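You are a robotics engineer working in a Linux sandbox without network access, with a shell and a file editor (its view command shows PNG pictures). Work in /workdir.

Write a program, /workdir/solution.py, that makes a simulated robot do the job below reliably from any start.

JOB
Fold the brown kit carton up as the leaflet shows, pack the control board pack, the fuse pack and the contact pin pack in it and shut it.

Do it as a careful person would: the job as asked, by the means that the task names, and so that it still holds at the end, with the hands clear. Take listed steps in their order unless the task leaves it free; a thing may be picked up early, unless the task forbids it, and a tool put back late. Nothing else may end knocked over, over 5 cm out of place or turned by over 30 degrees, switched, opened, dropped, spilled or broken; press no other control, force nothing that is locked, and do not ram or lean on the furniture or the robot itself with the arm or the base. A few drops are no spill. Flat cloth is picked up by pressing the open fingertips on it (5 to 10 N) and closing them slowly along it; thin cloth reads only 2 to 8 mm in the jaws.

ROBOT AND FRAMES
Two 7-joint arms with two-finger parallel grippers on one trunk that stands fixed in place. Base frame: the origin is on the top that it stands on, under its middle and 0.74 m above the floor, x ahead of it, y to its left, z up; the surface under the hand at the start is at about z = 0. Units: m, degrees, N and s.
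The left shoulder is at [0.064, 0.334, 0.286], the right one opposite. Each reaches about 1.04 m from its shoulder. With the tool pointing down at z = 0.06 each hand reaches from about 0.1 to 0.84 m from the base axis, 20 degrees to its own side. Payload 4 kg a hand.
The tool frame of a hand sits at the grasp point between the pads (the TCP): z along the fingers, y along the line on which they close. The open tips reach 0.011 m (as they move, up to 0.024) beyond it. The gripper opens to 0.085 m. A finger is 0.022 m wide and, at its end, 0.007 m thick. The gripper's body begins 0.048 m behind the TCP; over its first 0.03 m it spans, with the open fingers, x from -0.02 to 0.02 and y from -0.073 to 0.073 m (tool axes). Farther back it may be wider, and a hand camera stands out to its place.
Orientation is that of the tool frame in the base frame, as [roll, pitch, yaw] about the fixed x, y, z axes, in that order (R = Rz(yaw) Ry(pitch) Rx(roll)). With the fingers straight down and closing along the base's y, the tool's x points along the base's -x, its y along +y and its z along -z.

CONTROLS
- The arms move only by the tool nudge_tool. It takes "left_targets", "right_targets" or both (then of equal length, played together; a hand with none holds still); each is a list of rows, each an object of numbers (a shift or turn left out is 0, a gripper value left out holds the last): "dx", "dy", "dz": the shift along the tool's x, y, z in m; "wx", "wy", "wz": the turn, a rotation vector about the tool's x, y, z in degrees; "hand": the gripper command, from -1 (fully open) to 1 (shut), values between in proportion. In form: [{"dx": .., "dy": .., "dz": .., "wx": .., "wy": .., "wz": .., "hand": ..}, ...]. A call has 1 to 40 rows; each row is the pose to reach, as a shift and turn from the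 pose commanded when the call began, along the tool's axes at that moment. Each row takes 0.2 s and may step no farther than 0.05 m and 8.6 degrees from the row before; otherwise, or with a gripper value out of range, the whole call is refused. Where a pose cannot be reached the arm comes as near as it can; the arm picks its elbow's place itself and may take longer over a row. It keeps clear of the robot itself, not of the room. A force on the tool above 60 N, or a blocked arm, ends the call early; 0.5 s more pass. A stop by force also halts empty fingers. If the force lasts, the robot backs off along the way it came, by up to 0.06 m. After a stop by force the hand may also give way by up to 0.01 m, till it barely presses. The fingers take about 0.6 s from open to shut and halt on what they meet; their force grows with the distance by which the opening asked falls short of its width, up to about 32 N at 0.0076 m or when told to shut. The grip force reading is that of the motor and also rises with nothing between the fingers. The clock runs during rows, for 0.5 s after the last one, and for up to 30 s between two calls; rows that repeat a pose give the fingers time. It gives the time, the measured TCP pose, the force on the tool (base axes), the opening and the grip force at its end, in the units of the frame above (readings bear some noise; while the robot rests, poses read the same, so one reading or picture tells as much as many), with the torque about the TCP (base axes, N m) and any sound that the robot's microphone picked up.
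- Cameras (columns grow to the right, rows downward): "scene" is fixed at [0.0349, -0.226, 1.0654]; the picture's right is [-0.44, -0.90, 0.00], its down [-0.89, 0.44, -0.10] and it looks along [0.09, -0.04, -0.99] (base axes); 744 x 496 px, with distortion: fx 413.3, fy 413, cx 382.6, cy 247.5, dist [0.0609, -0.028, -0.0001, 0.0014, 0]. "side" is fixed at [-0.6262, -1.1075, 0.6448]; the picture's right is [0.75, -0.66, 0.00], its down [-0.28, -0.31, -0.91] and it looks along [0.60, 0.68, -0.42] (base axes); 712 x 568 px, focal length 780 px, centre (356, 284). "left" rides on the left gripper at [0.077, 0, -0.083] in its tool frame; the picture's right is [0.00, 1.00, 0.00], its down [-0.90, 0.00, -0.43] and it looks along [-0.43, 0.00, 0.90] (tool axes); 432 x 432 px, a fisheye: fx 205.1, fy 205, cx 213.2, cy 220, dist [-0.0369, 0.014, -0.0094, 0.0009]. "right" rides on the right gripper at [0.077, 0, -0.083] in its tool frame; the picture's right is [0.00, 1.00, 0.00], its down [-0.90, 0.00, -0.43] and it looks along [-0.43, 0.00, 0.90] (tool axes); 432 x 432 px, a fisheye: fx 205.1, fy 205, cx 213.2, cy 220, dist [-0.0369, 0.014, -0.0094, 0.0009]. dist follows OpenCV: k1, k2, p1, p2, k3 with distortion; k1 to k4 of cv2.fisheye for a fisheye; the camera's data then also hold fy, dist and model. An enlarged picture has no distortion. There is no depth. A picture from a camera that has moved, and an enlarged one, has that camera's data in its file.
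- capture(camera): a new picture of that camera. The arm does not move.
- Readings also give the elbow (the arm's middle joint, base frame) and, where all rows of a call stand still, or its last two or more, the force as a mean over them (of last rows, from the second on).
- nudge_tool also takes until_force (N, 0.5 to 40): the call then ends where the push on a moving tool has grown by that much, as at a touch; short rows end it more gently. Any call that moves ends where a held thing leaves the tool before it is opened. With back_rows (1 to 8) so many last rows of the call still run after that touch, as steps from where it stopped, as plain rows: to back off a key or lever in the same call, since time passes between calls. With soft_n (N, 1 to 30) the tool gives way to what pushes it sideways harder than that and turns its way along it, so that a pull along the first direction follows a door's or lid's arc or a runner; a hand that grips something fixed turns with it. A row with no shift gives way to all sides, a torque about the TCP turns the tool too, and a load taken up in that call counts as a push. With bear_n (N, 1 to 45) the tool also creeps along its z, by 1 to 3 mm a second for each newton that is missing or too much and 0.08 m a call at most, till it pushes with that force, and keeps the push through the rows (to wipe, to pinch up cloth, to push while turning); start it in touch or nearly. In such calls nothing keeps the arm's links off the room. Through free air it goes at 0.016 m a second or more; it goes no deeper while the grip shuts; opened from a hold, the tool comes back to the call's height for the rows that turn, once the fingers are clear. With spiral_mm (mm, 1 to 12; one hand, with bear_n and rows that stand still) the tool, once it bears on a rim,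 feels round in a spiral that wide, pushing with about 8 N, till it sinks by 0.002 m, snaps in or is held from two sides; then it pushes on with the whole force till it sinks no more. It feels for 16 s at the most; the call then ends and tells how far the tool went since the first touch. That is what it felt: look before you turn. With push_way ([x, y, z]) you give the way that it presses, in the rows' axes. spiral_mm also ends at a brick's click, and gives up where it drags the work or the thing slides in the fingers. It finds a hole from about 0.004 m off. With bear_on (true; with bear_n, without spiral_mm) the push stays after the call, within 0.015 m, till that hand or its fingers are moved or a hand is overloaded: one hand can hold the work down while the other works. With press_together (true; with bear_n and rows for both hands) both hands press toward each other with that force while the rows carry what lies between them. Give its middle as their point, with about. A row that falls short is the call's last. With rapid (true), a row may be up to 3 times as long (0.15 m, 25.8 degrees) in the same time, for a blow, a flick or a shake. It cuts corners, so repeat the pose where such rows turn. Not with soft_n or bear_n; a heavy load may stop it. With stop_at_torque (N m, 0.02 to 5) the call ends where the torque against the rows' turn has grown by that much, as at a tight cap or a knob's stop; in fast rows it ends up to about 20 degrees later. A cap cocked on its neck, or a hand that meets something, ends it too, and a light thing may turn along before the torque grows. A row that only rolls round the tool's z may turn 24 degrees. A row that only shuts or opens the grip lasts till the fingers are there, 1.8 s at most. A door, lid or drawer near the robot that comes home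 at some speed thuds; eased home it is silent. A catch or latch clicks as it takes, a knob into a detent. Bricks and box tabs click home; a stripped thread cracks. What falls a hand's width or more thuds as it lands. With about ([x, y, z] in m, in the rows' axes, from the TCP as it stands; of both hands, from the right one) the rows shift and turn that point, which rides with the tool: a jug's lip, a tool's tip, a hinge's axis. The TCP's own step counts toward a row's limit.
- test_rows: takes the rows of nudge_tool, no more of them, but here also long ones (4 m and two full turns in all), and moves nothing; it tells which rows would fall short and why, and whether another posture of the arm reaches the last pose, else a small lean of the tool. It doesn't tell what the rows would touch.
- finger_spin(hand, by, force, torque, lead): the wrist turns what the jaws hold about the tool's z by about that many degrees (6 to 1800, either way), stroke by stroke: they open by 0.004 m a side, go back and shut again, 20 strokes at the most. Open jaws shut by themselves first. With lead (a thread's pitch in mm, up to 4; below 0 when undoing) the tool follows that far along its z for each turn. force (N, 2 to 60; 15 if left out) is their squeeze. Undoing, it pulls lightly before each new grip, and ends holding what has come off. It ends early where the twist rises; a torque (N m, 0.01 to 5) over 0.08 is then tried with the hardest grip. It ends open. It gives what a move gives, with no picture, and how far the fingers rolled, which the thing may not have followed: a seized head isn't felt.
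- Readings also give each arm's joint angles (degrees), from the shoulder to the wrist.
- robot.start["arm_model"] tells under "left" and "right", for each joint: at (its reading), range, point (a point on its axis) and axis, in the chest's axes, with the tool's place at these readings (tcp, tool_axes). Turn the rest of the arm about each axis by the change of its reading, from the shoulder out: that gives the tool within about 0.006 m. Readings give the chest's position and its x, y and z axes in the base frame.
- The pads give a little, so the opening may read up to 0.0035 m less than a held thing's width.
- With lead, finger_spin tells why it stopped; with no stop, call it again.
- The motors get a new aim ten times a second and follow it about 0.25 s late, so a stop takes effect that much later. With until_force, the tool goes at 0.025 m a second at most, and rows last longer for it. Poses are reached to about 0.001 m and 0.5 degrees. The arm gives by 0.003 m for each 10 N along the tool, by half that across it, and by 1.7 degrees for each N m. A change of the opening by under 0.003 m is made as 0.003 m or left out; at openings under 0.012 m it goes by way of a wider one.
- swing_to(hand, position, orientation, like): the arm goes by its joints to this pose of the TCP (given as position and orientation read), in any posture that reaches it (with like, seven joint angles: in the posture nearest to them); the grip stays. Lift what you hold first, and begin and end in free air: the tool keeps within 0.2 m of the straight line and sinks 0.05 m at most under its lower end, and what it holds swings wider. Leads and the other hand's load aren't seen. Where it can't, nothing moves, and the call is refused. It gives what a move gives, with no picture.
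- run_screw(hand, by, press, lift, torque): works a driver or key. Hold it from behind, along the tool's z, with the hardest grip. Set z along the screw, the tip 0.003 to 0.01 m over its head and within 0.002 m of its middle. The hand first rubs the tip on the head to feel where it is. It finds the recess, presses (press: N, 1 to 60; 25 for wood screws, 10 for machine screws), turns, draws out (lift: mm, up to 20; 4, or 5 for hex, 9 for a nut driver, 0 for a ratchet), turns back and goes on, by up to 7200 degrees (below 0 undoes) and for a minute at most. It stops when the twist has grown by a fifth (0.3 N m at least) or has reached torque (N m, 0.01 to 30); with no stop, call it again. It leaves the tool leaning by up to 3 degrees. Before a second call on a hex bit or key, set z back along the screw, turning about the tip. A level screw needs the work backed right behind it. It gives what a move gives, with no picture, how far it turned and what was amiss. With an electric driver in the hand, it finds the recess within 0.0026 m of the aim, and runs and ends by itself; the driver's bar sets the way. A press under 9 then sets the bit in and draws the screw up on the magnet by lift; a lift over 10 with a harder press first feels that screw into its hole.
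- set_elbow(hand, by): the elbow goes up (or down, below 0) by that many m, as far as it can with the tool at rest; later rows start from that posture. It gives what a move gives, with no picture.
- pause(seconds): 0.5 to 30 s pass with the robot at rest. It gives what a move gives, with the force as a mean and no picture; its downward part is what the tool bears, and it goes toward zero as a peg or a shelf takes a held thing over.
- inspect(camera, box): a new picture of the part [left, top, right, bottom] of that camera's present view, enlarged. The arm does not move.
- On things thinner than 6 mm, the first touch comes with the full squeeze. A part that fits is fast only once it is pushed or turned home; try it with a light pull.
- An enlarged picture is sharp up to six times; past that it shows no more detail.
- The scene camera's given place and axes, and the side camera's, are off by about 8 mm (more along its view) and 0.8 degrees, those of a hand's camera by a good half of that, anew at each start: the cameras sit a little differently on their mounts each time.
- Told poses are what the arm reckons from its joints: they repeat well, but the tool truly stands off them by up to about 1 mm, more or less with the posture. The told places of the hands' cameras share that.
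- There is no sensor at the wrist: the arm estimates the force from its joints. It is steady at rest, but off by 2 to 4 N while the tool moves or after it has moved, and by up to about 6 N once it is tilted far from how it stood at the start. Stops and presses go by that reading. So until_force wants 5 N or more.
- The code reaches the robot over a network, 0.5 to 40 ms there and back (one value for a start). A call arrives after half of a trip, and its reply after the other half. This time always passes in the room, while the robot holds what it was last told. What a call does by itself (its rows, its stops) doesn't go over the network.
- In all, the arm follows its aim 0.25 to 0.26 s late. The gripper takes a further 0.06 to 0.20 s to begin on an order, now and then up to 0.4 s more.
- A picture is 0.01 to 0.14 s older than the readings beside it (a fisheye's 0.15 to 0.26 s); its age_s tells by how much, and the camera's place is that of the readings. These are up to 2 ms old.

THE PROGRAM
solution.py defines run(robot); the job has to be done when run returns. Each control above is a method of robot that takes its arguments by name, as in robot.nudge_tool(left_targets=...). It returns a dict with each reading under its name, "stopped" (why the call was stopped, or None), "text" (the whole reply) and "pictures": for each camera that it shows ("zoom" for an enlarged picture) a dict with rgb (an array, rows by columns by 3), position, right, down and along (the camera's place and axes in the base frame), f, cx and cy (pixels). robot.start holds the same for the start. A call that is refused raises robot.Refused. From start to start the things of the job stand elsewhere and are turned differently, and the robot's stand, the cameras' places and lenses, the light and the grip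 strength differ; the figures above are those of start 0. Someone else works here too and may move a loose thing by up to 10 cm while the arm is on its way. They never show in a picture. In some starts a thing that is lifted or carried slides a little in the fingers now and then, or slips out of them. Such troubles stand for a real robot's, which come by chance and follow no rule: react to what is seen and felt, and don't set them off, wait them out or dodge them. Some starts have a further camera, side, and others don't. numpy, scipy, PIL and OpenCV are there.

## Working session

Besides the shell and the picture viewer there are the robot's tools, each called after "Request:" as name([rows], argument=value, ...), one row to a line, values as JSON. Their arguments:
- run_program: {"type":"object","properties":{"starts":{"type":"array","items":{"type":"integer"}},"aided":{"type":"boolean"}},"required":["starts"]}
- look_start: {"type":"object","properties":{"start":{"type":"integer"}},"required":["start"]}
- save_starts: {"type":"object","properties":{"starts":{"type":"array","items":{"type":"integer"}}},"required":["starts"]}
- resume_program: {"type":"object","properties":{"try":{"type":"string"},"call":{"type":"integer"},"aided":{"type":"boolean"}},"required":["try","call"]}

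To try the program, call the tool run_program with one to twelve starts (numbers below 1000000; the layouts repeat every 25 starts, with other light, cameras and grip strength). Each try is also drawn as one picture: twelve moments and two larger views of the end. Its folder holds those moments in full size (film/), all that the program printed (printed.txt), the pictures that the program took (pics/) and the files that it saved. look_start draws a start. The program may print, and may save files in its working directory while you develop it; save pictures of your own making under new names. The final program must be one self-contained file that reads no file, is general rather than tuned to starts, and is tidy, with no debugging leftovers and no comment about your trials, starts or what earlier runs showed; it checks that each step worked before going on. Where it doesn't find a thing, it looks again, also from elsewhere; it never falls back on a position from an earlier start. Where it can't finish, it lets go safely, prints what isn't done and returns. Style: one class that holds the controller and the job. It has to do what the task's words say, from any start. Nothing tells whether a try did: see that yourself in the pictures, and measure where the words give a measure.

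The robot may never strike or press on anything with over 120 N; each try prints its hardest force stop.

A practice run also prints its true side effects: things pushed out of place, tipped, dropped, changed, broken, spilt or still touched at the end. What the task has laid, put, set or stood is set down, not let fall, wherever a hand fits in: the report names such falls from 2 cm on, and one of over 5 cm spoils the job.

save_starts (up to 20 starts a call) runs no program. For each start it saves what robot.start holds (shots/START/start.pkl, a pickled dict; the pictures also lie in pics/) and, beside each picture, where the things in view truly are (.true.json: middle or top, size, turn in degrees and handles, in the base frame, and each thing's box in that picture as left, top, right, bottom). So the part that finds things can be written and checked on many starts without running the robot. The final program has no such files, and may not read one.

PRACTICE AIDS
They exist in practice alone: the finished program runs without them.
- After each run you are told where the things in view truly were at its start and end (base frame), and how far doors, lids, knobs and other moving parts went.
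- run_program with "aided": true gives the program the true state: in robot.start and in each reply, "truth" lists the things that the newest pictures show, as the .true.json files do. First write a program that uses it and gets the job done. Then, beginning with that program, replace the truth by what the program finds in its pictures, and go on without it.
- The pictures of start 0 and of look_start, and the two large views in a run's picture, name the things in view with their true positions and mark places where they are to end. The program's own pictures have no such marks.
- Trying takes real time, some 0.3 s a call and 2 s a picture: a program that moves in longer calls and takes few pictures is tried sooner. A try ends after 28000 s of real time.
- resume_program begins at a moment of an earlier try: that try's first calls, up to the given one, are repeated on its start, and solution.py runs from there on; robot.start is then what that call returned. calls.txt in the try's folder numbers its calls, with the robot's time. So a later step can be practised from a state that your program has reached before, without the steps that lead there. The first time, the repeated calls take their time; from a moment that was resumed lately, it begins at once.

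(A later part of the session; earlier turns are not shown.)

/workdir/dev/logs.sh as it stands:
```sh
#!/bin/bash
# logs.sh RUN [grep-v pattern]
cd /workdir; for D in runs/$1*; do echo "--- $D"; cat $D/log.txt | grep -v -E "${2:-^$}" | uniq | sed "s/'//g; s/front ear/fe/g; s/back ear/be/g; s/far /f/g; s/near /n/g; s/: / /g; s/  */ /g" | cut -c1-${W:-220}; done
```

```bash
cd /workdir; sed -n 361,710p dev/p3_job.py; cat dev/foot_dev.py
```

```text
            pose = self.carton @ panel_pose("flap", {"back": 90, "lid": lid, "flap": flap})
            return self.corner_at(apply(pose, PANELS["flap"].crease + (u, reach, -CARD / 2)) + farther * self.lengthwise, axes)

        arc = [on_flap(*place) for place in np.linspace((64, self.angles["flap"] - 8, 0.033, 0), (64, 102, 0.025, 0.005), 10)]
        down = [on_flap(lid, 102, reach, 0.005) for lid, reach in ((68, 0.024), (73, 0.023), (78, 0.021))]
        return [([self.corner_at(self.at(u, -0.082, 0.058), pinning), self.corner_at(self.at(u, -0.108, 0.075), pinning),
                  self.corner_at(self.at(u, -0.102, 0.118), axes), moved(arc[0], -0.008 * axes[:, 2])], 0.015), (arc, 0.004), (down, 0.004),
                ([moved(down[-1], -0.02 * self.lengthwise + 0.004 * UP), moved(down[-1], -0.05 * self.lengthwise + 0.05 * UP)], 0.01)]

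    def shut(self, _, move):
        hand, (approach, over, cage, lower, press, away) = move.hand, move.tag
        other, (u, _, _) = self.pinning
        self.perform(hand, [approach, over, cage])
        self.pinning, self.planned, drift = None, self.carton.copy(), self.planned
        reach, fold, follow, back = self.tuck_strokes(u, self.aim[other].pose[:3, :3])
        self.perform(other, [reach, fold])
        self.planned = drift
        self.play({hand: [self.corrected(step) for step in lower.steps], other: follow[0]}, 0.004)
        self.play({other: back[0]}, 0.01)
        if self.lag(hand)[2] > 0.003:
            raise Stuck("the flap does not go in behind the front wall")
        self.perform(hand, [press, away])

    # ------------------------------------------------------------------ making room

    def drag_moves(self, goal):
        """The open fingertips bear on a flat panel and take the carton along to the goal."""
        spots = [(0, 0.03, self.across, 0.1), (0, -0.03, self.across, 0.2)]
        if self.angles["back"] < 5:
            spots += [(0, 0.1, self.across, 0), (0, 0.2, self.lengthwise, 0.3)]
            spots += [(u, 0.02, self.lengthwise, 0.3) for u in (-0.04, 0.04)]
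            spots += [(0, v, self.across, 0.3) for v in (0.17, 0.22) if self.angles["near wing"] < 5]
        moves = []
        for (u, v, way, cost), sign, lean in product(spots, (1, -1), (0, -14, 14, -28, 28)):
            axes = tool_axes(sign * way, lean * np.cross(way, UP))
            down = np.linalg.inv(self.carton) @ tip_at(self.at(u, v, CARD + FINGER_WIDTH / 2 * abs(axes[2, 0])), axes, WIDE).pose
            path = [Step(pose @ down, WIDE) for pose in poses_between(self.carton, goal, 5)]
            if self.inland[cells([apply(step.pose, (0, y, 0)) for step in path for y in (-0.046, 0.046)])].min() > 0.005:
                moves += [Move(hand, [moved(path[0], 0.08 * UP), *path, moved(path[-1], 0.08 * UP)], cost + (lean / 25) ** 2, goal) for hand in HANDS]
        return moves

    def drag(self, goal):
        """One pull toward the goal, or as much of the way as a hand can follow. The card lags behind the fingers."""
        self.unpin()
        self.planned, parts = self.carton, [toward(self.carton, goal, share) for share in (1.15, 0.75, 0.4)]
        self.update_obstacles(without=(*PANELS, *self.packed))
        plan = next((plans[0] for part in parts if (plans := self.plans(self.drag_moves(part), slack=0.005))), None)
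        self.update_obstacles()
        if not plan:
            raise Stuck("no hand can draw the carton to where there is room")
        self.make_way(plan)
        self.take_up(plan)
        self.track()
        if apart(self.carton, self.planned) > 0.012:
            return
        hand, (_, *path, above) = plan.move.hand, plan.move.steps
        self.play({hand: [moved(path[0], 0.008 * UP)]}, 0.025)
        sink = 0.003
        for _ in range(3):
            self.play({hand: [moved(path[0], -sink * UP)]}, 0.004)
            missing = 0.003 - self.lag(hand)[2]
            if abs(missing) < 0.0008:
                break
            sink += missing
        self.play({hand: [moved(step, -sink * UP) for step in path]}, 0.008)
        self.play({hand: [above]}, 0.02)
        self.carton = toward(self.carton, plan.move.tag, 0.8)
        self.track()

    def stations(self):
        """The poses to which the carton can be slid without touching a thing that has to stay, and how unhandy each is."""
        side, shape = np.sign(self.lengthwise[1]), self.carton_points(np.eye(4))[::2]
        things = np.concatenate([self.leaflet[self.leaflet[:, 2] < 0.05], self.clutter, [(9, 9, 9)]])
        things, mounts = cKDTree(things[:, :2]), self.mounts[self.mounts[:, 2] < 0.03]

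        def room(pose):
            return things.query(apply(pose, shape)[:, :2], distance_upper_bound=0.03)[0].min()

        def cost(pose):
            into_mounts = (mounts[:, 3] - np.linalg.norm(apply(pose, shape)[:, None, :2] - mounts[:, :2], axis=-1)).max()
            return (30 * abs(pose[0, 3] - 0.24) + 8 * abs(side * pose[1, 3] + 0.075) + 4 * abs(pose[1, 0])
                    + 20 * max(0.0, into_mounts) + 5 * apart(pose, self.carton) - 0.5 * (pose is self.carton))

        grid = [frame(turn(UP, yaw) @ np.diag([1, side, 1]), (x, side * y, CARD / 2))
                for x, y, yaw in product(np.arange(0.09, 0.29, 0.015), np.arange(-0.195, 0.17, 0.04), (0, -12, 12))]
        least = min(0.007, room(self.carton) - 0.002)
        poses = [self.carton] + [pose for pose in grid if self.inland[cells(pose[:3, 3])] > 0.055 and room(pose) > 0.012
                                 and all(room(between) > least for between in poses_between(self.carton, pose, 6)[1:-1])]
        return poses, np.array([cost(pose) for pose in poses])

    def station_for(self, fold):
        """The handiest pose in which the arms can make the fold, once the packs are out of the way."""
        here, pinning, best = self.carton, self.pinning, (np.inf, None)
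        poses, costs = self.stations()
        places, self.pinning = np.array(poses)[:, :2, 3], None
        for tried in range(min(50, len(poses))):
            k = costs.argmin()
            self.carton, costs[k] = poses[k], np.inf
            costs += 1.5 * np.exp(-(((places - places[k]) / (0.02, 0.06)) ** 2).sum(1))
            best = min(best, (self.pair(fold.works(fold.name), tuple(self.packs))[0], self.carton), key=lambda pair: pair[0])
            if best[0] < FAIR + tried / 6:
                break
        self.carton, self.pinning = here, pinning
        self.update_obstacles()
        if best[1] is None:
            raise Stuck("there is no place where both hands reach the carton")
        return best[1]

    def slide_to(self, goal):
        """Sets the packs that are in the way aside, and slides the carton to the goal."""
        for _ in range(5):
            swept = np.concatenate([self.carton_points(pose) for pose in poses_between(self.carton, goal, 8)])
            for name in list(self.packs):
                if cKDTree(swept[:, :2]).query(self.pack_points(name)[:, :2])[0].min() < 0.05:
                    self.set_aside(name, swept)
            if apart(self.carton, goal) < 0.008:
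                return
            self.drag(goal)

    def make_room(self, fold):
        """Brings the carton to where the arms can make the fold, unless it lies there. Gives the two arms' plans."""
        cost, plan, pin = self.pair(fold.works(fold.name))
        for limit in (FAIR + 1, FAIR + 8, np.inf):
            if cost < limit:
                break
            self.slide_to(self.station_for(fold))
            cost, plan, pin = self.pair(fold.works(fold.name))
        if plan is None:
            raise Stuck("the two hands cannot both reach the carton")
        return plan, pin

    # ------------------------------------------------------------------ the packs

    def grasp_moves(self, name, poses, grips, spare):
        """A hand comes down round a pack that lies at one of the poses (pose, cost).

        A grip is (hand, the pack's axis to close along, its sign, lean).
        """
        moves = []
        for (pose, cost), grip in product(poses, grips):
            hand, axis, sign, lean = grip
            closing = sign * pose[:3, axis]
            axes = tool_axes(closing, lean * np.cross(closing, UP))
            width = PACKS[name].size[axis]
            tip = pose[:3, 3] + (0.004 + FINGER_WIDTH / 2 * abs(axes[2, 0])) * UP + 0.004 * axes[:, 2] * (1, 1, 0)
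            down = Step(tip_at(tip, axes, width).pose, min(WIDE, width + spare))
            moves.append(Move(hand, [moved(down, 0.1 * UP), moved(down, 0.05 * UP), down], cost + (lean / 25) ** 2, (grip, pose)))
        return moves

    def take_moves(self, name, grips):
        inside = np.linalg.norm((self.packs[name] - self.carton)[:2, 3]) < 0.09
        return self.grasp_moves(name, [(self.packs[name], 0)], grips, 0.01 if inside else 0.022)

    def put_plans(self, name, poses, grips):
        poses = [(shifted(pose, 0, 0, half), cost) for pose, cost in poses for half in (0, 180)]
        return self.plans(self.grasp_moves(name, poses, grips, 0.007), slack=0.012)

    def carry_plans(self, name, poses, axes):
        """The best way for one hand to take a pack up and to set it down at one of the poses; None if there is none."""
        self.update_obstacles(without=(name,))
        takes = self.plans(self.take_moves(name, product(HANDS, axes, (1, -1), (0, -16, 16, -32, 32, -44, 44))), slack=0.008)
        takes = {plan.move.tag[0]: plan for plan in takes[::-1]}
        pairs = [(takes[put.move.tag[0]], put) for put in self.put_plans(name, poses, list(takes))]
        self.update_obstacles()
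        return min(pairs, default=None, key=lambda pair: pair[0].cost + pair[1].cost + 0.1 * abs(pair[0].joints[0, 6] - pair[1].joints[0, 6]))

    def pick(self, name, take):
        """Takes a pack up. Tells whether it lay where it had been seen and is in the fingers."""
        grip, seen = take.move.tag
        hand, width = grip[0], PACKS[name].size[grip[1]]
        self.unpin()
        self.make_way(take)
        self.take_up(take)
        if not self.find_pack(name, self.look(hand)) or apart(self.packs[name], seen, 0.05) > 0.012:
            return False
        above, _, down = self.take_moves(name, [grip])[0].steps
        self.play({hand: [above, moved(down, 0.028 * UP)]}, 0.03)
        if self.play({hand: [down]}, 0.008, until_force=12):
            self.grip(hand, width - 0.009)
            if abs(self.measured(hand).width - width + 0.001) < 0.004:
                self.carrying = hand
                del self.packs[name]
                self.update_obstacles()
            else:
                self.grip(hand, down.width)
        self.play({hand: [Step(above.pose, self.aim[hand].width)]}, 0.02)
        return self.holds()

    def holds(self):
        """Tells whether a pack is still in the fingers."""
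        if self.carrying and self.measured(self.carrying).width < self.aim[self.carrying].width + 0.003:
            self.carrying = None
        return bool(self.carrying)

    def hover(self, put):
        """Carries the pack to above its place. Tells whether it is still held."""
        self.make_way(put)
        self.take_up(put._replace(move=put.move._replace(steps=[self.aim[put.move.hand]])))
        return self.holds()

    def set_down(self, hand, down, leeway=0.06):
        """Lowers the pack till it stands and lets it go, unless it meets something more than `leeway` too early."""
        shut = self.aim[hand].width
        self.play({hand: [Step(moved(down, 0.06 * UP).pose, shut)]}, 0.02)
        self.play({hand: [Step(moved(down, -0.002 * UP).pose, shut)]}, 0.005, until_force=10)
        if (self.measured(hand).pose - down.pose)[2, 3] < leeway:
            self.carrying = None
            self.grip(hand, down.width)
        self.rise(hand, 0.11)

    def set_aside(self, name, swept):
        """Carries a pack to a bare place near by, outside the area in which the carton is moved and worked on."""
        axes = [axis for axis in (0, 1) if PACKS[name].size[axis] < WIDE - 0.015]
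        for _ in range(4):
            across, along = MAP[..., 0], MAP[..., 1] * np.sign(self.lengthwise[1])
            unused = ~((across > 0.03) & (across < 0.43) & (along > -0.38) & (along < 0.32))
            unused[cells(np.concatenate([swept, *(self.pack_points(other) for other in self.packs if other != name)]))] = False
            room = np.minimum(np.minimum(self.open, self.inland) + 0.015, distance_in(unused))[::6, ::6]
            spots = MAP[::6, ::6][room > 0.065]
            to_arm = np.min([np.linalg.norm(spots[:, :2] - arm["points"][0, :2], axis=1) for arm in self.arms.values()], axis=0)
            costs = (2 * np.linalg.norm(spots - self.packs[name][:3, 3], axis=1) + 40 * np.clip(0.09 - room[room > 0.065], 0, None)
                     + 30 * np.clip(0.26 - to_arm, 0, None) + 20 * np.clip(np.abs(spots[:, 0] - 0.22) - 0.13, 0, None)
                     + 20 * np.clip(0.4 - np.abs(spots[:, 1]), 0, None))
            batches = np.array_split(np.argsort(costs), 1 + len(costs) // 12)
            plans = next(filter(None, (self.carry_plans(name, [(on_table(*spots[k, :2], yaw), costs[k]) for k in batch for yaw in (0, 90)], axes)
                                       for batch in batches)), None)
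            if not plans:
                raise Stuck(f"no hand can set the {name} aside")
            take, put = plans
            if self.pick(name, take) and self.hover(put):
                self.set_down(put.move.hand, put.move.steps[-1])
                self.packs[name] = put.move.tag[1]
                if self.find_pack(name, self.look(put.move.hand)):
                    return self.update_obstacles()
            self.seek_pack(name)
        raise Stuck(f"the {name} cannot be set aside")

    def place_of(self, name):
        pack = PACKS[name]
        length = self.across if pack.across else self.lengthwise
        return frame(np.column_stack([length, np.cross(UP, length), UP]), self.at(*pack.place, CARD))

    def carry_in(self, name):
        """Carries a pack to its place in the carton. Tells whether it was set down and is seen there."""
        plans = self.carry_plans(name, [(self.place_of(name), 0)], [0 if PACKS[name].across else 1])
        if not plans:
            self.set_aside(name, self.carton_points())
            return False
        (take, put), hand, self.planned = plans, plans[0].move.hand, self.carton
        if not self.pick(name, take):
            return False
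        while put and self.hover(put):
            self.track()
            if apart(self.carton, self.planned) < 0.015:
                self.set_down(hand, self.corrected(put.move.steps[-1]), 0.014)
                if not self.holds():
                    self.packs[name] = self.place_of(name)
                    return self.find_pack(name, self.look(hand))
                break
            put, self.planned = next(iter(self.put_plans(name, [(self.place_of(name), 0)], [take.move.tag[0]])), None), self.carton
        if self.holds() and self.hover(take):
            self.set_down(hand, take.move.steps[-1])
        return False

    def pack(self, name):
        if name not in self.packs:
            self.seek_pack(name)
        for allowed in (0.004, 0.005, 0.006, 0.007, 0.008, 0.008):
            if not self.carry_in(name):
                self.seek_pack(name)
            elif apart(self.packs[name], self.place_of(name), 0.03) < allowed:
                self.packed[name] = np.linalg.inv(self.carton) @ self.packs.pop(name)
                return self.update_obstacles()
        raise Stuck(f"the {name} does not get to its place")

    # ------------------------------------------------------------------ the job

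    def folds(self):
        """The folds in their order; the last one shuts the carton."""
        def plain(_, move):
            self.perform(move.hand, move.tag)

        sides = [Fold(f"{end} side", self.side_works, self.lift, {f"{end} side": 89, f"{end} front ear": -32, f"{end} back ear": -32}, 78)
                 for end in ("far", "near")]
        ears = [Fold(f"{end} {which} ear", self.ear_works, plain, {f"{end} {which} ear": 85}, 55)
                for end, which in product(("far", "near"), ("front", "back"))]
        return [*sides, *ears,
                Fold("inner", self.bend_works, self.lift, {"inner": 67, "rim": 3}, 35),
                Fold("front", self.front_works, self.lift, {"front": 45}, 25),
                Fold("rim", self.roll_works, self.roll, {"front": 90, "rim": 85, "inner": 95, "far side": 89, "near side": 89,
                                                         "far front ear": 90, "near front ear": 90}, 0),
                Fold("flap", self.flap_works, self.lift, {"flap": 50}, 30),
                *(Fold(f"{end} wing", self.wing_works, self.lift, {f"{end} wing": 88}, 76) for end in ("near", "far")),
                Fold("back", self.lid_works, plain, {"back": 39}, 25),
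                Fold("lid", self.shut_works, self.shut, {"lid": 91, "back": 88, "flap": 91}, 80)]

    def make(self, fold):
        """Makes a fold and looks at it; makes it again if it has not taken, or if the carton slid away under the hand."""
        trouble, may_slide = "the carton does not stay in its place", fold.name in (*FRONT, *LID[:2])
        for _ in range(6):
            plan, pin = self.make_room(fold)
            before, finished = self.angles, False
            try:
                if not self.stage(plan, pin):
                    self.unpin()
                    continue
                staged = self.carton
                fold.play(fold.name, plan.move)
                self.angles, finished, trouble = {**self.angles, **fold.after}, True, f"the {fold.name} does not stay folded"
            except Stuck as reason:
                trouble = str(reason)
                self.hands_off()
            self.track(folded=[name for name, angle in fold.after.items() if name == fold.name or abs(angle - before[name]) > 12])
            if finished and self.angles[fold.name] >= fold.least:
                if may_slide or apart(self.carton, staged) < 0.008:
                    return
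                may_slide = True
                self.unpin()
        raise Stuck(trouble)

    def hands_off(self):
        """Sets down what is carried, and takes both hands up off the work."""
        if self.holds():
            now = self.measured(self.carrying)
            self.set_down(self.carrying, moved(Step(now.pose, now.width + 0.012), (0.004 - tip_of(now)[2]) * UP), np.inf)
        for hand in sorted(HANDS, key=lambda hand: bool(self.pinning) and hand == self.pinning[0]):
            self.rise(hand, 0.12)
        self.pinning = None

    def run(self):
        *folds, shutting = self.folds()
        steps = [("finding the carton", self.survey), ("laying the blank out", lambda: self.slide_to(self.station_for(folds[0])))]
        steps += [(f"folding the {fold.name}", partial(self.make, fold)) for fold in folds]
        steps += [("making room to shut the carton", partial(self.make_room, shutting))]
        steps += [(f"packing the {name}", partial(self.pack, name)) for name in PACKS]
        steps += [("shutting the carton", partial(self.make, shutting))]
        try:
            while steps:
                steps[0][1]()
                steps.pop(0)
        except (Stuck, self.robot.Refused) as reason:
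            print(f"Stopped, since {reason}. Not done: {', '.join(name for name, _ in steps)}.")
        self.hands_off()

import time as _t
from PIL import Image
np.set_printoptions(precision=4,suppress=True,linewidth=200)
_LOG=open('log.txt','w')
def print(*a):
    _LOG.write(' '.join(map(str,a))+'\n');_LOG.flush()
class Spy:
    def __init__(s,r): s.r=r;s.start=r.start;s.Refused=r.Refused;s.truth={};s.n=0;s.take(r.start);s.verbose=False
    def take(s,r):
        s.fresh={t['name'].replace('brown kit carton ',''):t for t in r.get('truth') or []}; s.truth.update(s.fresh)
    def __getattr__(s,k):
        def f(**a):
            try: r=getattr(s.r,k)(**a)
            except s.Refused as e:
                print('  REFUSED',k,a.get('hand'),str(e)[:160]); raise
            s.n+=1; s.take(r)
            ex=[l for l in r['text'].split('\n') if not l.startswith(('time','left_','right_','chest','left joints','right joints')) and 'of its own' not in l]
            ex=[e for e in ex if e and e!='taken' and 'stops so far' not in e and 'as much as was asked' not in e]
            if ex: print('  #%d'%s.n,k,[e[:200] for e in ex])
            return r
        return f
class Dev(CartonPacker):
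    loud=False; rescue=True; watch=None; show=()
    def __init__(s,robot):
        super().__init__(Spy(robot)); s.pics0=robot.start['pictures']; s.records=[]; s.aided=bool(robot.start.get('truth')); s.c0=_t.process_time()
    def T(s): return '#%d t%.0f c%.0f'%(s.robot.n,s.state['time'],_t.process_time()-s.c0)
    def local(s,p): return np.round(apply(np.linalg.inv(s.carton),p)*1000+(0,0,1.5),1)
    def play(s,paths,pace=0.02,**o):
        ok=super().play(paths,pace,**o)
        if s.loud or not ok and not o:
            for h in paths: print('  '+s.T(),h[0],'tip',s.local(tip_of(s.measured(h))),'lag',np.round(s.carton[:3,:3].T@s.lag(h)*1000,1),'F',np.round(s.carton[:3,:3].T@s.state[h+'_force'],0),'w',s.state[h+'_grip_width'],'' if ok else 'SHORT')
        return ok
    def names(s,side):
        far='right' if side>0 else 'left'; near='left' if side>0 else 'right'
        m={'front':'front wall','rim':'wall top','inner':'inner wall','back':'back wall','lid':'lid','flap':'lid flap'}
        for e,t in(('far',far),('near',near)):
            m.update({e+' side':t+' side',e+' front ear':t+' front ear',e+' back ear':t+' back ear',e+' wing':t+' lid wing'})
        return m
    def look(s,*cams):
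        out=[]
        for c in cams:
            v=super().look(c)[0]; s.seen.update(s.robot.fresh); out.append(v)
            s.shots.append(dict(n=s.robot.n,camera=c,joints={h:s.state[h+'_joint angles'] for h in HANDS},widths={h:s.aim[h].width for h in HANDS}))
        return out
    seen={}; shots=[]
    def true_state(s):
        seen=s.seen; T=seen.get('brown kit carton')
        if not T: return None,{}
        a=np.radians(T['yaw']); side=1 if np.cos(a)>0 else -1; c=np.array(T['centre'][:2]); src=[(0,0)];dst=[c]
        for n,p in(('front wall',(0,-.0767)),('back wall',(0,.0767)),('right side',(.0916,0)),('left side',(-.0916,0))):
            if n in seen: src.append(p);dst.append(seen[n]['pivot'][:2])
        def res(x):
            R=np.array([[np.cos(x[2]),-np.sin(x[2])],[np.sin(x[2]),np.cos(x[2])]])
            return np.r_[(np.array(src)@R.T+x[:2]-dst).ravel(),0.1*(x[2]-a)]
        x=least_squares(res,[*c,a]).x; a=x[2]
        return frame(np.column_stack([side*np.array([np.cos(a),np.sin(a),0]),(-np.sin(a),np.cos(a),0),UP]),(*x[:2],CARD/2)),{k:seen[n]['now'] for k,n in s.names(side).items() if n in seen}
    def report(s,what,folded=(),failed=False):
        pose,ang=s.true_state()
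        if pose is None: print(s.T(),what,s.carton[:2,3],{k:round(s.angles[k]) for k in folded}); return
        e=np.round((s.carton-pose)[:2,3]*1000,1); y=turn_between(pose,s.carton)
        off={k:(round(s.angles[k]),round(v)) for k,v in ang.items() if k in folded or abs(s.angles[k]-v)>(14 if 'ear' in k or k in('rim','inner') else 5)}
        bad=failed or apart(pose,s.carton)>0.004 or any(abs(a-b)>20 for k,(a,b) in off.items() if k not in('rim','inner'))
        if bad or off or apart(pose,s.carton)>0.0025 or what!='track': print(s.T(),'BADVISION' if bad else '',what,pose[:2,3].round(3),'%.0f'%np.degrees(pose[1,0]),'err',e,'%.1f'%y,off or '','shots%d'%len(s.shots) if len(s.shots)>2 else '')
        if bad and s.rescue: s.carton=pose; s.angles={**s.angles,**ang}; s.update_obstacles()
        return pose,ang
    def track(s,cameras=HANDS,folded=()):
        s.seen={}; s.shots=[]; rec=dict(n=s.robot.n,carton=s.carton,angles=s.angles,folded=list(folded),errors=dict(s.camera_errors),casts=dict(s.casts),shots=s.shots); failed=False; old=s.carton
        try: super().track(cameras,folded)
        except Stuck as e:
            print(s.T(),'TRACK FAILED',e); failed=True
            if not(s.aided and s.rescue): raise
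        finally:
            rec['got']=(s.carton,s.angles); rec['truth']=s.true_state(); s.records.append(rec); _p.dump(s.records,open('records.pkl','wb'))
        s.report('moved%.0f'%(1000*apart(old,s.carton)) if apart(old,s.carton)>0.005 else 'track',folded,failed)
    def survey(s):
        try: super().survey()
        except Stuck as e:
            print('SURVEY FAILED',e); raise
        s.report('survey'); len(s.packs)<3 and print('packs',list(s.packs))
        _p.dump({k:getattr(s,k) for k in('bare','inland','open','clutter','leaflet','packs','carton','camera_errors')},open('map.pkl','wb'))
    def find_pack(s,name,views):
        ok=super().find_pack(name,views); t=s.robot.truth.get(name)
        if ok and t and len(views)==1:
            e=(s.packs[name][:2,3]-t['centre'][:2])*1000; y=(turn_between(np.eye(4),s.packs[name])-t['yaw']+90)%180-90
            if np.abs(e).max()>2.5 or abs(y)>2: print('  pack err',name.split()[-2],views[0].camera,e.round(1),'%.1f'%y)
        if not ok: print(s.T(),'pack not seen',name.split()[-2],[v.camera for v in views][:3])
        return ok
    def zoom(s,cam,p,half=0.16):
        c=s.pics0.get(cam) or s.pics0['scene']; cam=cam if cam in s.pics0 else 'scene'
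        q=(np.array(p)-c['position'])@np.array([c['right'],c['down'],c['along']]).T
        u,v,w=c['cx']+c['f']*q[0]/q[2],c['cy']+c['f']*q[1]/q[2],c['f']*half/q[2]; H,W=c['rgb'].shape[:2]
        s.robot.inspect(camera=cam,box=[int(max(0,u-w)),int(max(0,v-.75*w)),int(min(W-1,u+w)),int(min(H-1,v+.75*w))])
    def stage(s,plan,pin):
        z=lambda st:' '.join('%.1f'%v for v in s.carton[:3,:2].T@st.pose[:3,2])+' '+'uv'[int(abs(s.lengthwise@st.pose[:3,1])>.7)]
        print(s.T(),'==',s.now,plan.move.hand[0],z(plan.move.steps[0]),'c%.1f'%plan.cost,*(('pin','%.2f,%.2f'%pin.move.tag[:2],z(pin.move.steps[0]),'c%.1f'%pin.cost) if pin else ()))
        return super().stage(plan,pin)
    def make(s,fold):
        s.now=fold.name; super().make(fold); s.save()
        if fold.name in('near back ear','rim','lid'): s.zoom('side',s.at(0,0,0.03),0.17)
    def save(s): _p.dump({k:{h:tuple(v) for h,v in s.aim.items()} if k=='aim' else getattr(s,k) for k in STATE},open('state%d.pkl'%s.robot.n,'wb'))
    def load(s,path):
        for k,v in _p.load(open(path,'rb')).items(): setattr(s,k,{h:Step(*x) for h,x in v.items()} if k=='aim' else v)
        s.pics0={'scene':s.robot.capture(camera='scene')['pictures']['scene']}; s.aided=True; s.update_obstacles()
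    def hands_off(s):
        e=_s.exc_info()[1]
        if e: print(s.T(),'TROUBLE',e)
        super().hands_off()
    def station_for(s,fold):
        p=super().station_for(fold); print(s.T(),'station',fold.name,p[:2,3].round(3),'%.0f'%np.degrees(p[1,0]),'here' if p is s.carton else ''); return p
    def set_aside(s,name,swept):
        super().set_aside(name,swept); print(s.T(),'aside',name.split()[-2],s.packs[name][:2,3].round(2))
    def pack(s,name):
        super().pack(name); print(s.T(),'packed',name.split()[-2],(s.packed[name][:2,3]*1000).round(0)); s.save()
STATE=('aim','pinning','carrying','carton','planned','angles','leaflet','clutter','packs','packed','casts','camera_errors','bare','inland','open')
import pickle as _p, sys as _s
def run(robot):
    d=Dev(robot)
    try: trial(d)
    except Stuck as e: print('STUCK',e)
    except Exception:
        import traceback; print(traceback.format_exc())
    print(d.T(),'END')
```

```bash
cd /workdir; W=200 dev/logs.sh 065_start26; W=200 dev/logs.sh 065_start29
```

```text
--- runs/065_start26
#27 t75 c16 survey [0.161 0.152] 4 err [ 0.2 -0.6] 0.2 shots11
#27 t75 c18 station fside [ 0.195 -0.075] 0 
 pack err pin left [-2.5 -2.6] -1.2
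#42 t115 c19 aside pin [0.26 0.69]
#52 t133 c20 moved44 [ 0.195 -0.011] -2 err [ 1.2 -2.2] -0.0 
#61 t145 c22 == fside r 0.1 -0.0 v c0.4 pin -0.06,0.00 0.4 0.4 u c0.8
#89 t205 c24 track [ 0.195 -0.074] 0 err [ 1.3 -0.8] 0.1 {fside (91, 89), ffe (-27, -25), fbe (-27, -25)} 
#89 t205 c25 == nside l -0.1 0.0 v c0.6 pin 0.06,-0.04 -0.4 -0.4 v c2.3
#99 t220 c26 track [ 0.195 -0.073] 0 err [ 1.1 -2.3] 0.2 
#110 t247 c26 track [ 0.196 -0.073] -0 err [ 1. -2.7] 0.1 {nside (101, 88), nfe (-26, -21), nbe (-23, -21)} 
#110 t247 c27 == ffe l 0.0 0.0 v c0.4 pin 0.00,0.10 0.3 -0.0 v c0.7
 REFUSED swing_to right it found no way there; nothing moved
#130 t291 c29 track [ 0.196 -0.072] -0 err [ 1. -1.3] -0.1 {ffe (86, 84)} 
#130 t291 c30 == fbe r 0.0 0.0 u c1.2 pin -0.03,-0.04 0.3 -0.0 v c0.3
 REFUSED swing_to left it found no way there; nothing moved
#149 t331 c34 track [ 0.196 -0.073] -0 err [0.7 0.1] -0.1 {fside (89, 78), fbe (87, 84)} 
#149 t331 c34 == nfe l 0.0 0.0 v c1.1 pin 0.03,0.04 -0.4 0.4 v c0.9
#155 t339 c35 track [ 0.196 -0.073] -0 err [-0.3 0.8] -0.2 {fside (89, 78)} 
#159 t342 c35 track [ 0.196 -0.073] -0 err [ 0.3 -1.2] -0.0 {fside (89, 78)} 
#165 t357 c35 track [ 0.196 -0.072] -0 err [ 0.4 -2.2] 0.0 {fside (89, 78), nfe (85, 83)} 
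#165 t357 c36 station nbe [ 0.24 -0.075] 12 
#178 t376 c37 moved17 [ 0.222 -0.078] 5 err [1.4 1. ] 0.0 
#187 t383 c37 moved14 [ 0.227 -0.079] 6 err [1.6 0.9] 0.0 
#196 t390 c38 moved14 [ 0.228 -0.079] 6 err [0.3 0.5] -0.0 
#205 t396 c39 moved14 [ 0.228 -0.08 ] 6 err [0.7 0.7] 0.2 
#214 t403 c39 moved14 [ 0.229 -0.08 ] 6 err [0.4 1.2] -0.0 
#214 t403 c40 == nbe l -0.4 -0.0 v c3.9 pin 0.00,-0.10 -0.3 0.0 v c0.7
#229 t430 c40 track [ 0.229 -0.08 ] 6 err [ 0.1 -0.4] 0.2 {nbe (83, 83)} 
#230 t430 c41 == inner l 0.0 -0.1 u c0.5 pin 0.00,0.15 0.5 -0.0 u c1.3
 REFUSED swing_to right it found no way there; nothing moved
 REFUSED swing_to left it found no way there; nothing moved
#257 t479 c42 BADVISION moved6 [ 0.228 -0.075] 6 err [ 1.1 -12.5] 0.1 {inner (65, 33)} 
#257 t479 c42 == inner l 0.0 -0.1 u c0.3
#267 t493 c43 track [ 0.228 -0.075] 6 err [ 0.4 -1.6] -0.1 {inner (55, 44)} 
#267 t493 c43 == front l 0.0 -0.1 u c0.3
#280 t520 c44 track [ 0.228 -0.074] 6 err [-0.8 1.2] 0.0 {front (49, 50)} 
#280 t520 c44 == rim l 0.0 -0.1 v c0.4
 #287 nudge_tool [stopped in row 8 (left hand) the force on the tool passed its limit at 64 N (the readings are from after the stop); the commanded pose is now the measured one]
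 #287 t536 c44 l tip [ 2.4 -56.5 37.2] lag [0. 0. 0.] F [-2. 3. 5.] w 0.0 SHORT
#287 t536 c44 TROUBLE a hand was stopped on its way
#291 t539 c45 moved7 [ 0.23 -0.08] 6 err [ 1.1 -0.4] 0.0 {front (53, 51), rim (12, 16), inner (60, 58), fside (80, 86)} 
#291 t539 c45 == rim l 0.0 -0.1 v c0.3 pin 0.00,0.15 0.5 -0.0 u c1.3
 #305 nudge_tool [heard click, click]
#310 t566 c46 track [ 0.231 -0.083] 6 err [-0.4 0.8] 0.1 {front (89, 90), rim (85, 82), inner (95, 97)} 
#311 t566 c48 == flap r -0.0 0.2 u c0.6 pin 0.00,0.05 0.5 -0.0 v c1.6
 REFUSED swing_to left it found no way there; nothing moved
 REFUSED swing_to right it found no way there; nothing moved
#337 t622 c49 moved10 [ 0.232 -0.092] 6 err [0.5 1.1] 0.2 {flap (41, 42)} 
#338 t623 c51 == flap r 0.0 0.2 u c0.5 pin 0.00,0.05 0.5 -0.0 v c1.4
#353 t646 c52 track [ 0.232 -0.089] 6 err [0.4 1.2] 0.3 {flap (56, 56)} 
#353 t646 c53 == nwing r -0.1 0.0 v c0.4 pin 0.05,0.21 -0.5 -0.0 u c0.8
 REFUSED swing_to right it found no way there; nothing moved
#376 t693 c54 track [ 0.232 -0.089] 6 err [-0.6 0.3] 0.2 {nwing (88, 88)} 
#376 t693 c62 station fwing [ 0.165 -0.075] 0 
#390 t721 c63 moved6 [ 0.175 -0.078] -2 err [-0.2 -0.4] 0.0 {front (84, 90)} 
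#400 t728 c64 track [ 0.168 -0.076] -1 err [ 0.3 -3.2] -0.1 
#400 t728 c65 == fwing r 0.1 -0.0 v c2.1 pin -0.05,0.18 0.0 0.5 u c2.8
#421 t779 c66 track [ 0.167 -0.076] -1 err [2. 0.1] 0.1 {fwing (88, 86)} 
#421 t779 c67 station back [ 0.24 -0.075] 0 
#433 t797 c68 moved12 [ 0.222 -0.076] -3 err [ 0.1 -0.1] 0.2 
#442 t804 c69 == back l -0.0 0.3 u c1.5 pin 0.04,-0.08 -0.2 0.5 v c0.3
#460 t829 c70 moved13 [ 0.243 -0.073] 4 err [1. 0.1] 0.3 {back (37, 37)} 
#479 t865 c71 packed board [-35. -16.]
#496 t894 c73 packed fuse [32. 42.]
#522 t930 c74 track [ 0.243 -0.073] 4 err [ 1.9 -1.6] 0.4 
#527 t938 c75 packed pin [ 36. -21.]
#527 t938 c75 == lid l -0.4 -0.3 v c3.3 pin 0.03,-0.08 -0.2 0.6 u c0.0
Traceback (most recent call last):
 File "solution.py", line 1830, in run
 try trial(d)
 ~~~~~^^^
 File "solution.py", line 1836, in trial
 d.run()
 ~~~~~^^
 File "solution.py", line 1707, in run
 steps[0][1]()
 ~~~~~~~~~~~^^
 File "solution.py", line 1810, in make
 s.now=fold.name; super().make(fold); s.save()
 ~~~~~~~~~~~~^^^^^^
 File "solution.py", line 1676, in make
 fold.play(fold.name, plan.move)
 ~~~~~~~~~^^^^^^^^^^^^^^^^^^^^^^
 File "solution.py", line 1380, in shut
 other, (u, _, _) = self.pinning
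 ^^^^^^^^^^^^^^^^
TypeError cannot unpack non-iterable NoneType object
#546 t967 c83 END
--- runs/065_start29
#25 t60 c15 survey [0.196 0.115] 12 err [-0.8 0.2] 0.3 shots11
#25 t60 c22 station fside [0.18 0.075] 0 
 pack err board left [2.5 2.5] -0.6
#40 t102 c22 aside board [ 0.32 -0.42]
#48 t113 c24 pack not seen fuse [scene]
#67 t147 c26 aside fuse [0.17 0.63]
#76 t159 c26 moved5 [0.186 0.076] 3 err [-1.2 0. ] 0.0 
#76 t159 c29 == fside l 0.1 -0.0 v c1.9 pin -0.06,0.00 0.4 0.4 u c0.8
#98 t203 c30 track [0.184 0.076] 2 err [-0.3 2.2] 0.1 {fside (89, 90), ffe (-28, -28), fbe (-28, -28)} 
#98 t203 c32 == nside r -0.1 0.0 v c0.6 pin 0.06,-0.04 -0.4 -0.4 v c2.2
#118 t245 c33 track [0.186 0.075] 3 err [-0.3 0.9] 0.0 {nside (90, 89), nfe (-28, -25), nbe (-29, -25)} 
#118 t245 c34 == ffe r 0.0 0.0 v c0.3 pin 0.00,0.10 0.3 0.0 v c0.7
 REFUSED swing_to left it found no way there; nothing moved
#138 t300 c36 track [0.186 0.075] 3 err [-0.4 0.8] -0.0 {ffe (85, 84)} 
#138 t300 c37 == fbe l 0.0 0.0 u c0.6 pin -0.03,-0.04 0.3 0.0 v c0.3
 REFUSED swing_to right it found no way there; nothing moved
#157 t339 c40 track [0.186 0.076] 3 err [0.1 1.8] -0.2 {fside (86, 79), fbe (85, 84)} 
#157 t339 c41 == nfe r 0.0 0.0 v c1.6 pin 0.00,0.10 -0.4 0.4 v c1.5
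#173 t365 c41 track [0.186 0.075] 3 err [-0.9 2. ] -0.2 {nfe (85, 84)} 
#173 t365 c43 station nbe [0.24 0.075] 0 
#187 t388 c44 moved14 [0.223 0.074] 3 err [-1. 0.4] 0.1 
#196 t395 c45 moved5 [0.234 0.074] 1 err [-1. 1.] 0.4 
#196 t395 c46 == nbe r -0.2 0.0 v c1.6 pin 0.00,-0.10 -0.3 0.0 v c0.9
#211 t423 c47 track [0.234 0.074] 1 err [-1.4 0.4] 0.3 {nbe (85, 85)} 
#212 t423 c47 == inner r 0.0 -0.1 u c0.5 pin 0.00,0.09 0.5 0.0 v c1.6
 REFUSED swing_to left it found no way there; nothing moved
 REFUSED swing_to right it found no way there; nothing moved
#247 t482 c56 track [0.234 0.072] 2 err [-0.8 0.6] 0.2 {inner (53, 37)} shots6
#247 t482 c57 == front r 0.0 -0.2 u c0.6 pin 0.00,0.15 0.5 0.0 v c1.1
#251 t490 c57 track [0.234 0.072] 2 err [1.8 0.4] -0.0 {inner (52, 37)} 
#255 t493 c57 track [0.234 0.072] 2 err [1.2 2.6] 0.4 
#266 t520 c58 track [0.234 0.068] 2 err [2.1 1.9] 0.3 {front (51, 49)} 
#266 t520 c58 == rim r 0.0 -0.1 v c0.4
 #274 nudge_tool [stopped in row 7 (right hand) the force on the tool passed its limit at 62 N (the readings are from after the stop); the commanded pose is now the measured one]
 #274 t536 c58 r tip [ 1.7 -54. 37.2] lag [0. 0. 0.] F [1. 2. 3.] w 0.0 SHORT
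#274 t536 c58 TROUBLE a hand was stopped on its way
#278 t539 c59 track [0.235 0.073] 2 err [0.6 0.3] 0.3 {front (52, 51), rim (13, 15), inner (60, 59)} 
#278 t539 c59 == rim r 0.0 -0.1 v c0.3 pin 0.00,0.15 0.5 0.0 v c1.1
 #292 nudge_tool [heard click, click]
#297 t565 c60 track [0.235 0.075] 2 err [2.1 1.8] 0.1 {front (92, 90), rim (86, 81), inner (95, 98)} 
#298 t565 c62 == flap l -0.0 0.1 u c0.4 pin 0.00,0.15 0.4 0.4 u c0.7
 REFUSED swing_to right it found no way there; nothing moved
#302 t581 c64 TROUBLE an arm finds no free way to its work
#306 t583 c64 track [0.235 0.075] 2 err [-0.3 0.5] 0.1 {flap (-1, 0)} 
#306 t583 c66 == flap l -0.0 0.1 u c0.3 pin 0.00,0.15 0.4 0.4 u c0.7
#327 t628 c67 track [0.235 0.076] 1 err [-0.5 -0.4] 0.5 {flap (55, 54)} 
#327 t628 c68 == nwing l -0.1 0.0 v c0.4 pin 0.05,0.21 -0.5 0.0 u c0.6
#349 t677 c69 track [0.237 0.076] 1 err [1.4 1.3] 0.1 {nwing (96, 88)} 
#349 t677 c70 == fwing l 0.1 -0.0 v c0.5 pin -0.05,0.18 0.4 0.4 v c2.3
 REFUSED swing_to right it found no way there; nothing moved
 REFUSED swing_to left it found no way there; nothing moved
#386 t767 c72 track [0.237 0.076] 1 err [ 0.7 -0.7] 0.2 {fwing (89, 87)} 
#386 t767 c72 == back r 0.0 -0.3 u c1.2 pin 0.00,-0.08 -0.4 0.6 v c1.0
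#396 t786 c72 TROUBLE a fingertip did not come down on the card
#400 t788 c73 == back r 0.0 -0.3 u c1.1 pin 0.00,-0.08 -0.4 0.6 v c0.9
#407 t794 c73 TROUBLE a fingertip did not come down on the card
#411 t796 c74 == back r 0.0 -0.3 u c1.1 pin 0.00,-0.08 -0.4 0.6 v c0.9
#418 t802 c74 TROUBLE a fingertip did not come down on the card
#422 t804 c75 == back r 0.0 -0.3 u c1.2 pin 0.00,-0.08 -0.4 0.6 v c0.9
#429 t810 c75 TROUBLE a fingertip did not come down on the card
#433 t812 c76 moved5 [0.238 0.057] 1 err [-0.8 0.3] -0.2 
#433 t812 c76 == back r 0.0 -0.3 u c1.2 pin 0.00,-0.08 -0.4 0.6 v c0.8
#440 t818 c77 TROUBLE a fingertip did not come down on the card
#444 t820 c77 == back r 0.0 -0.3 u c1.3 pin 0.00,-0.08 -0.4 0.6 v c0.8
#451 t827 c78 TROUBLE a fingertip did not come down on the card
Stopped, since a fingertip did not come down on the card. Not done folding the back, making room to shut the carton, packing the control board pack, packing the fuse pack, packing the contact pin pack
#457 t830 c78 END
```

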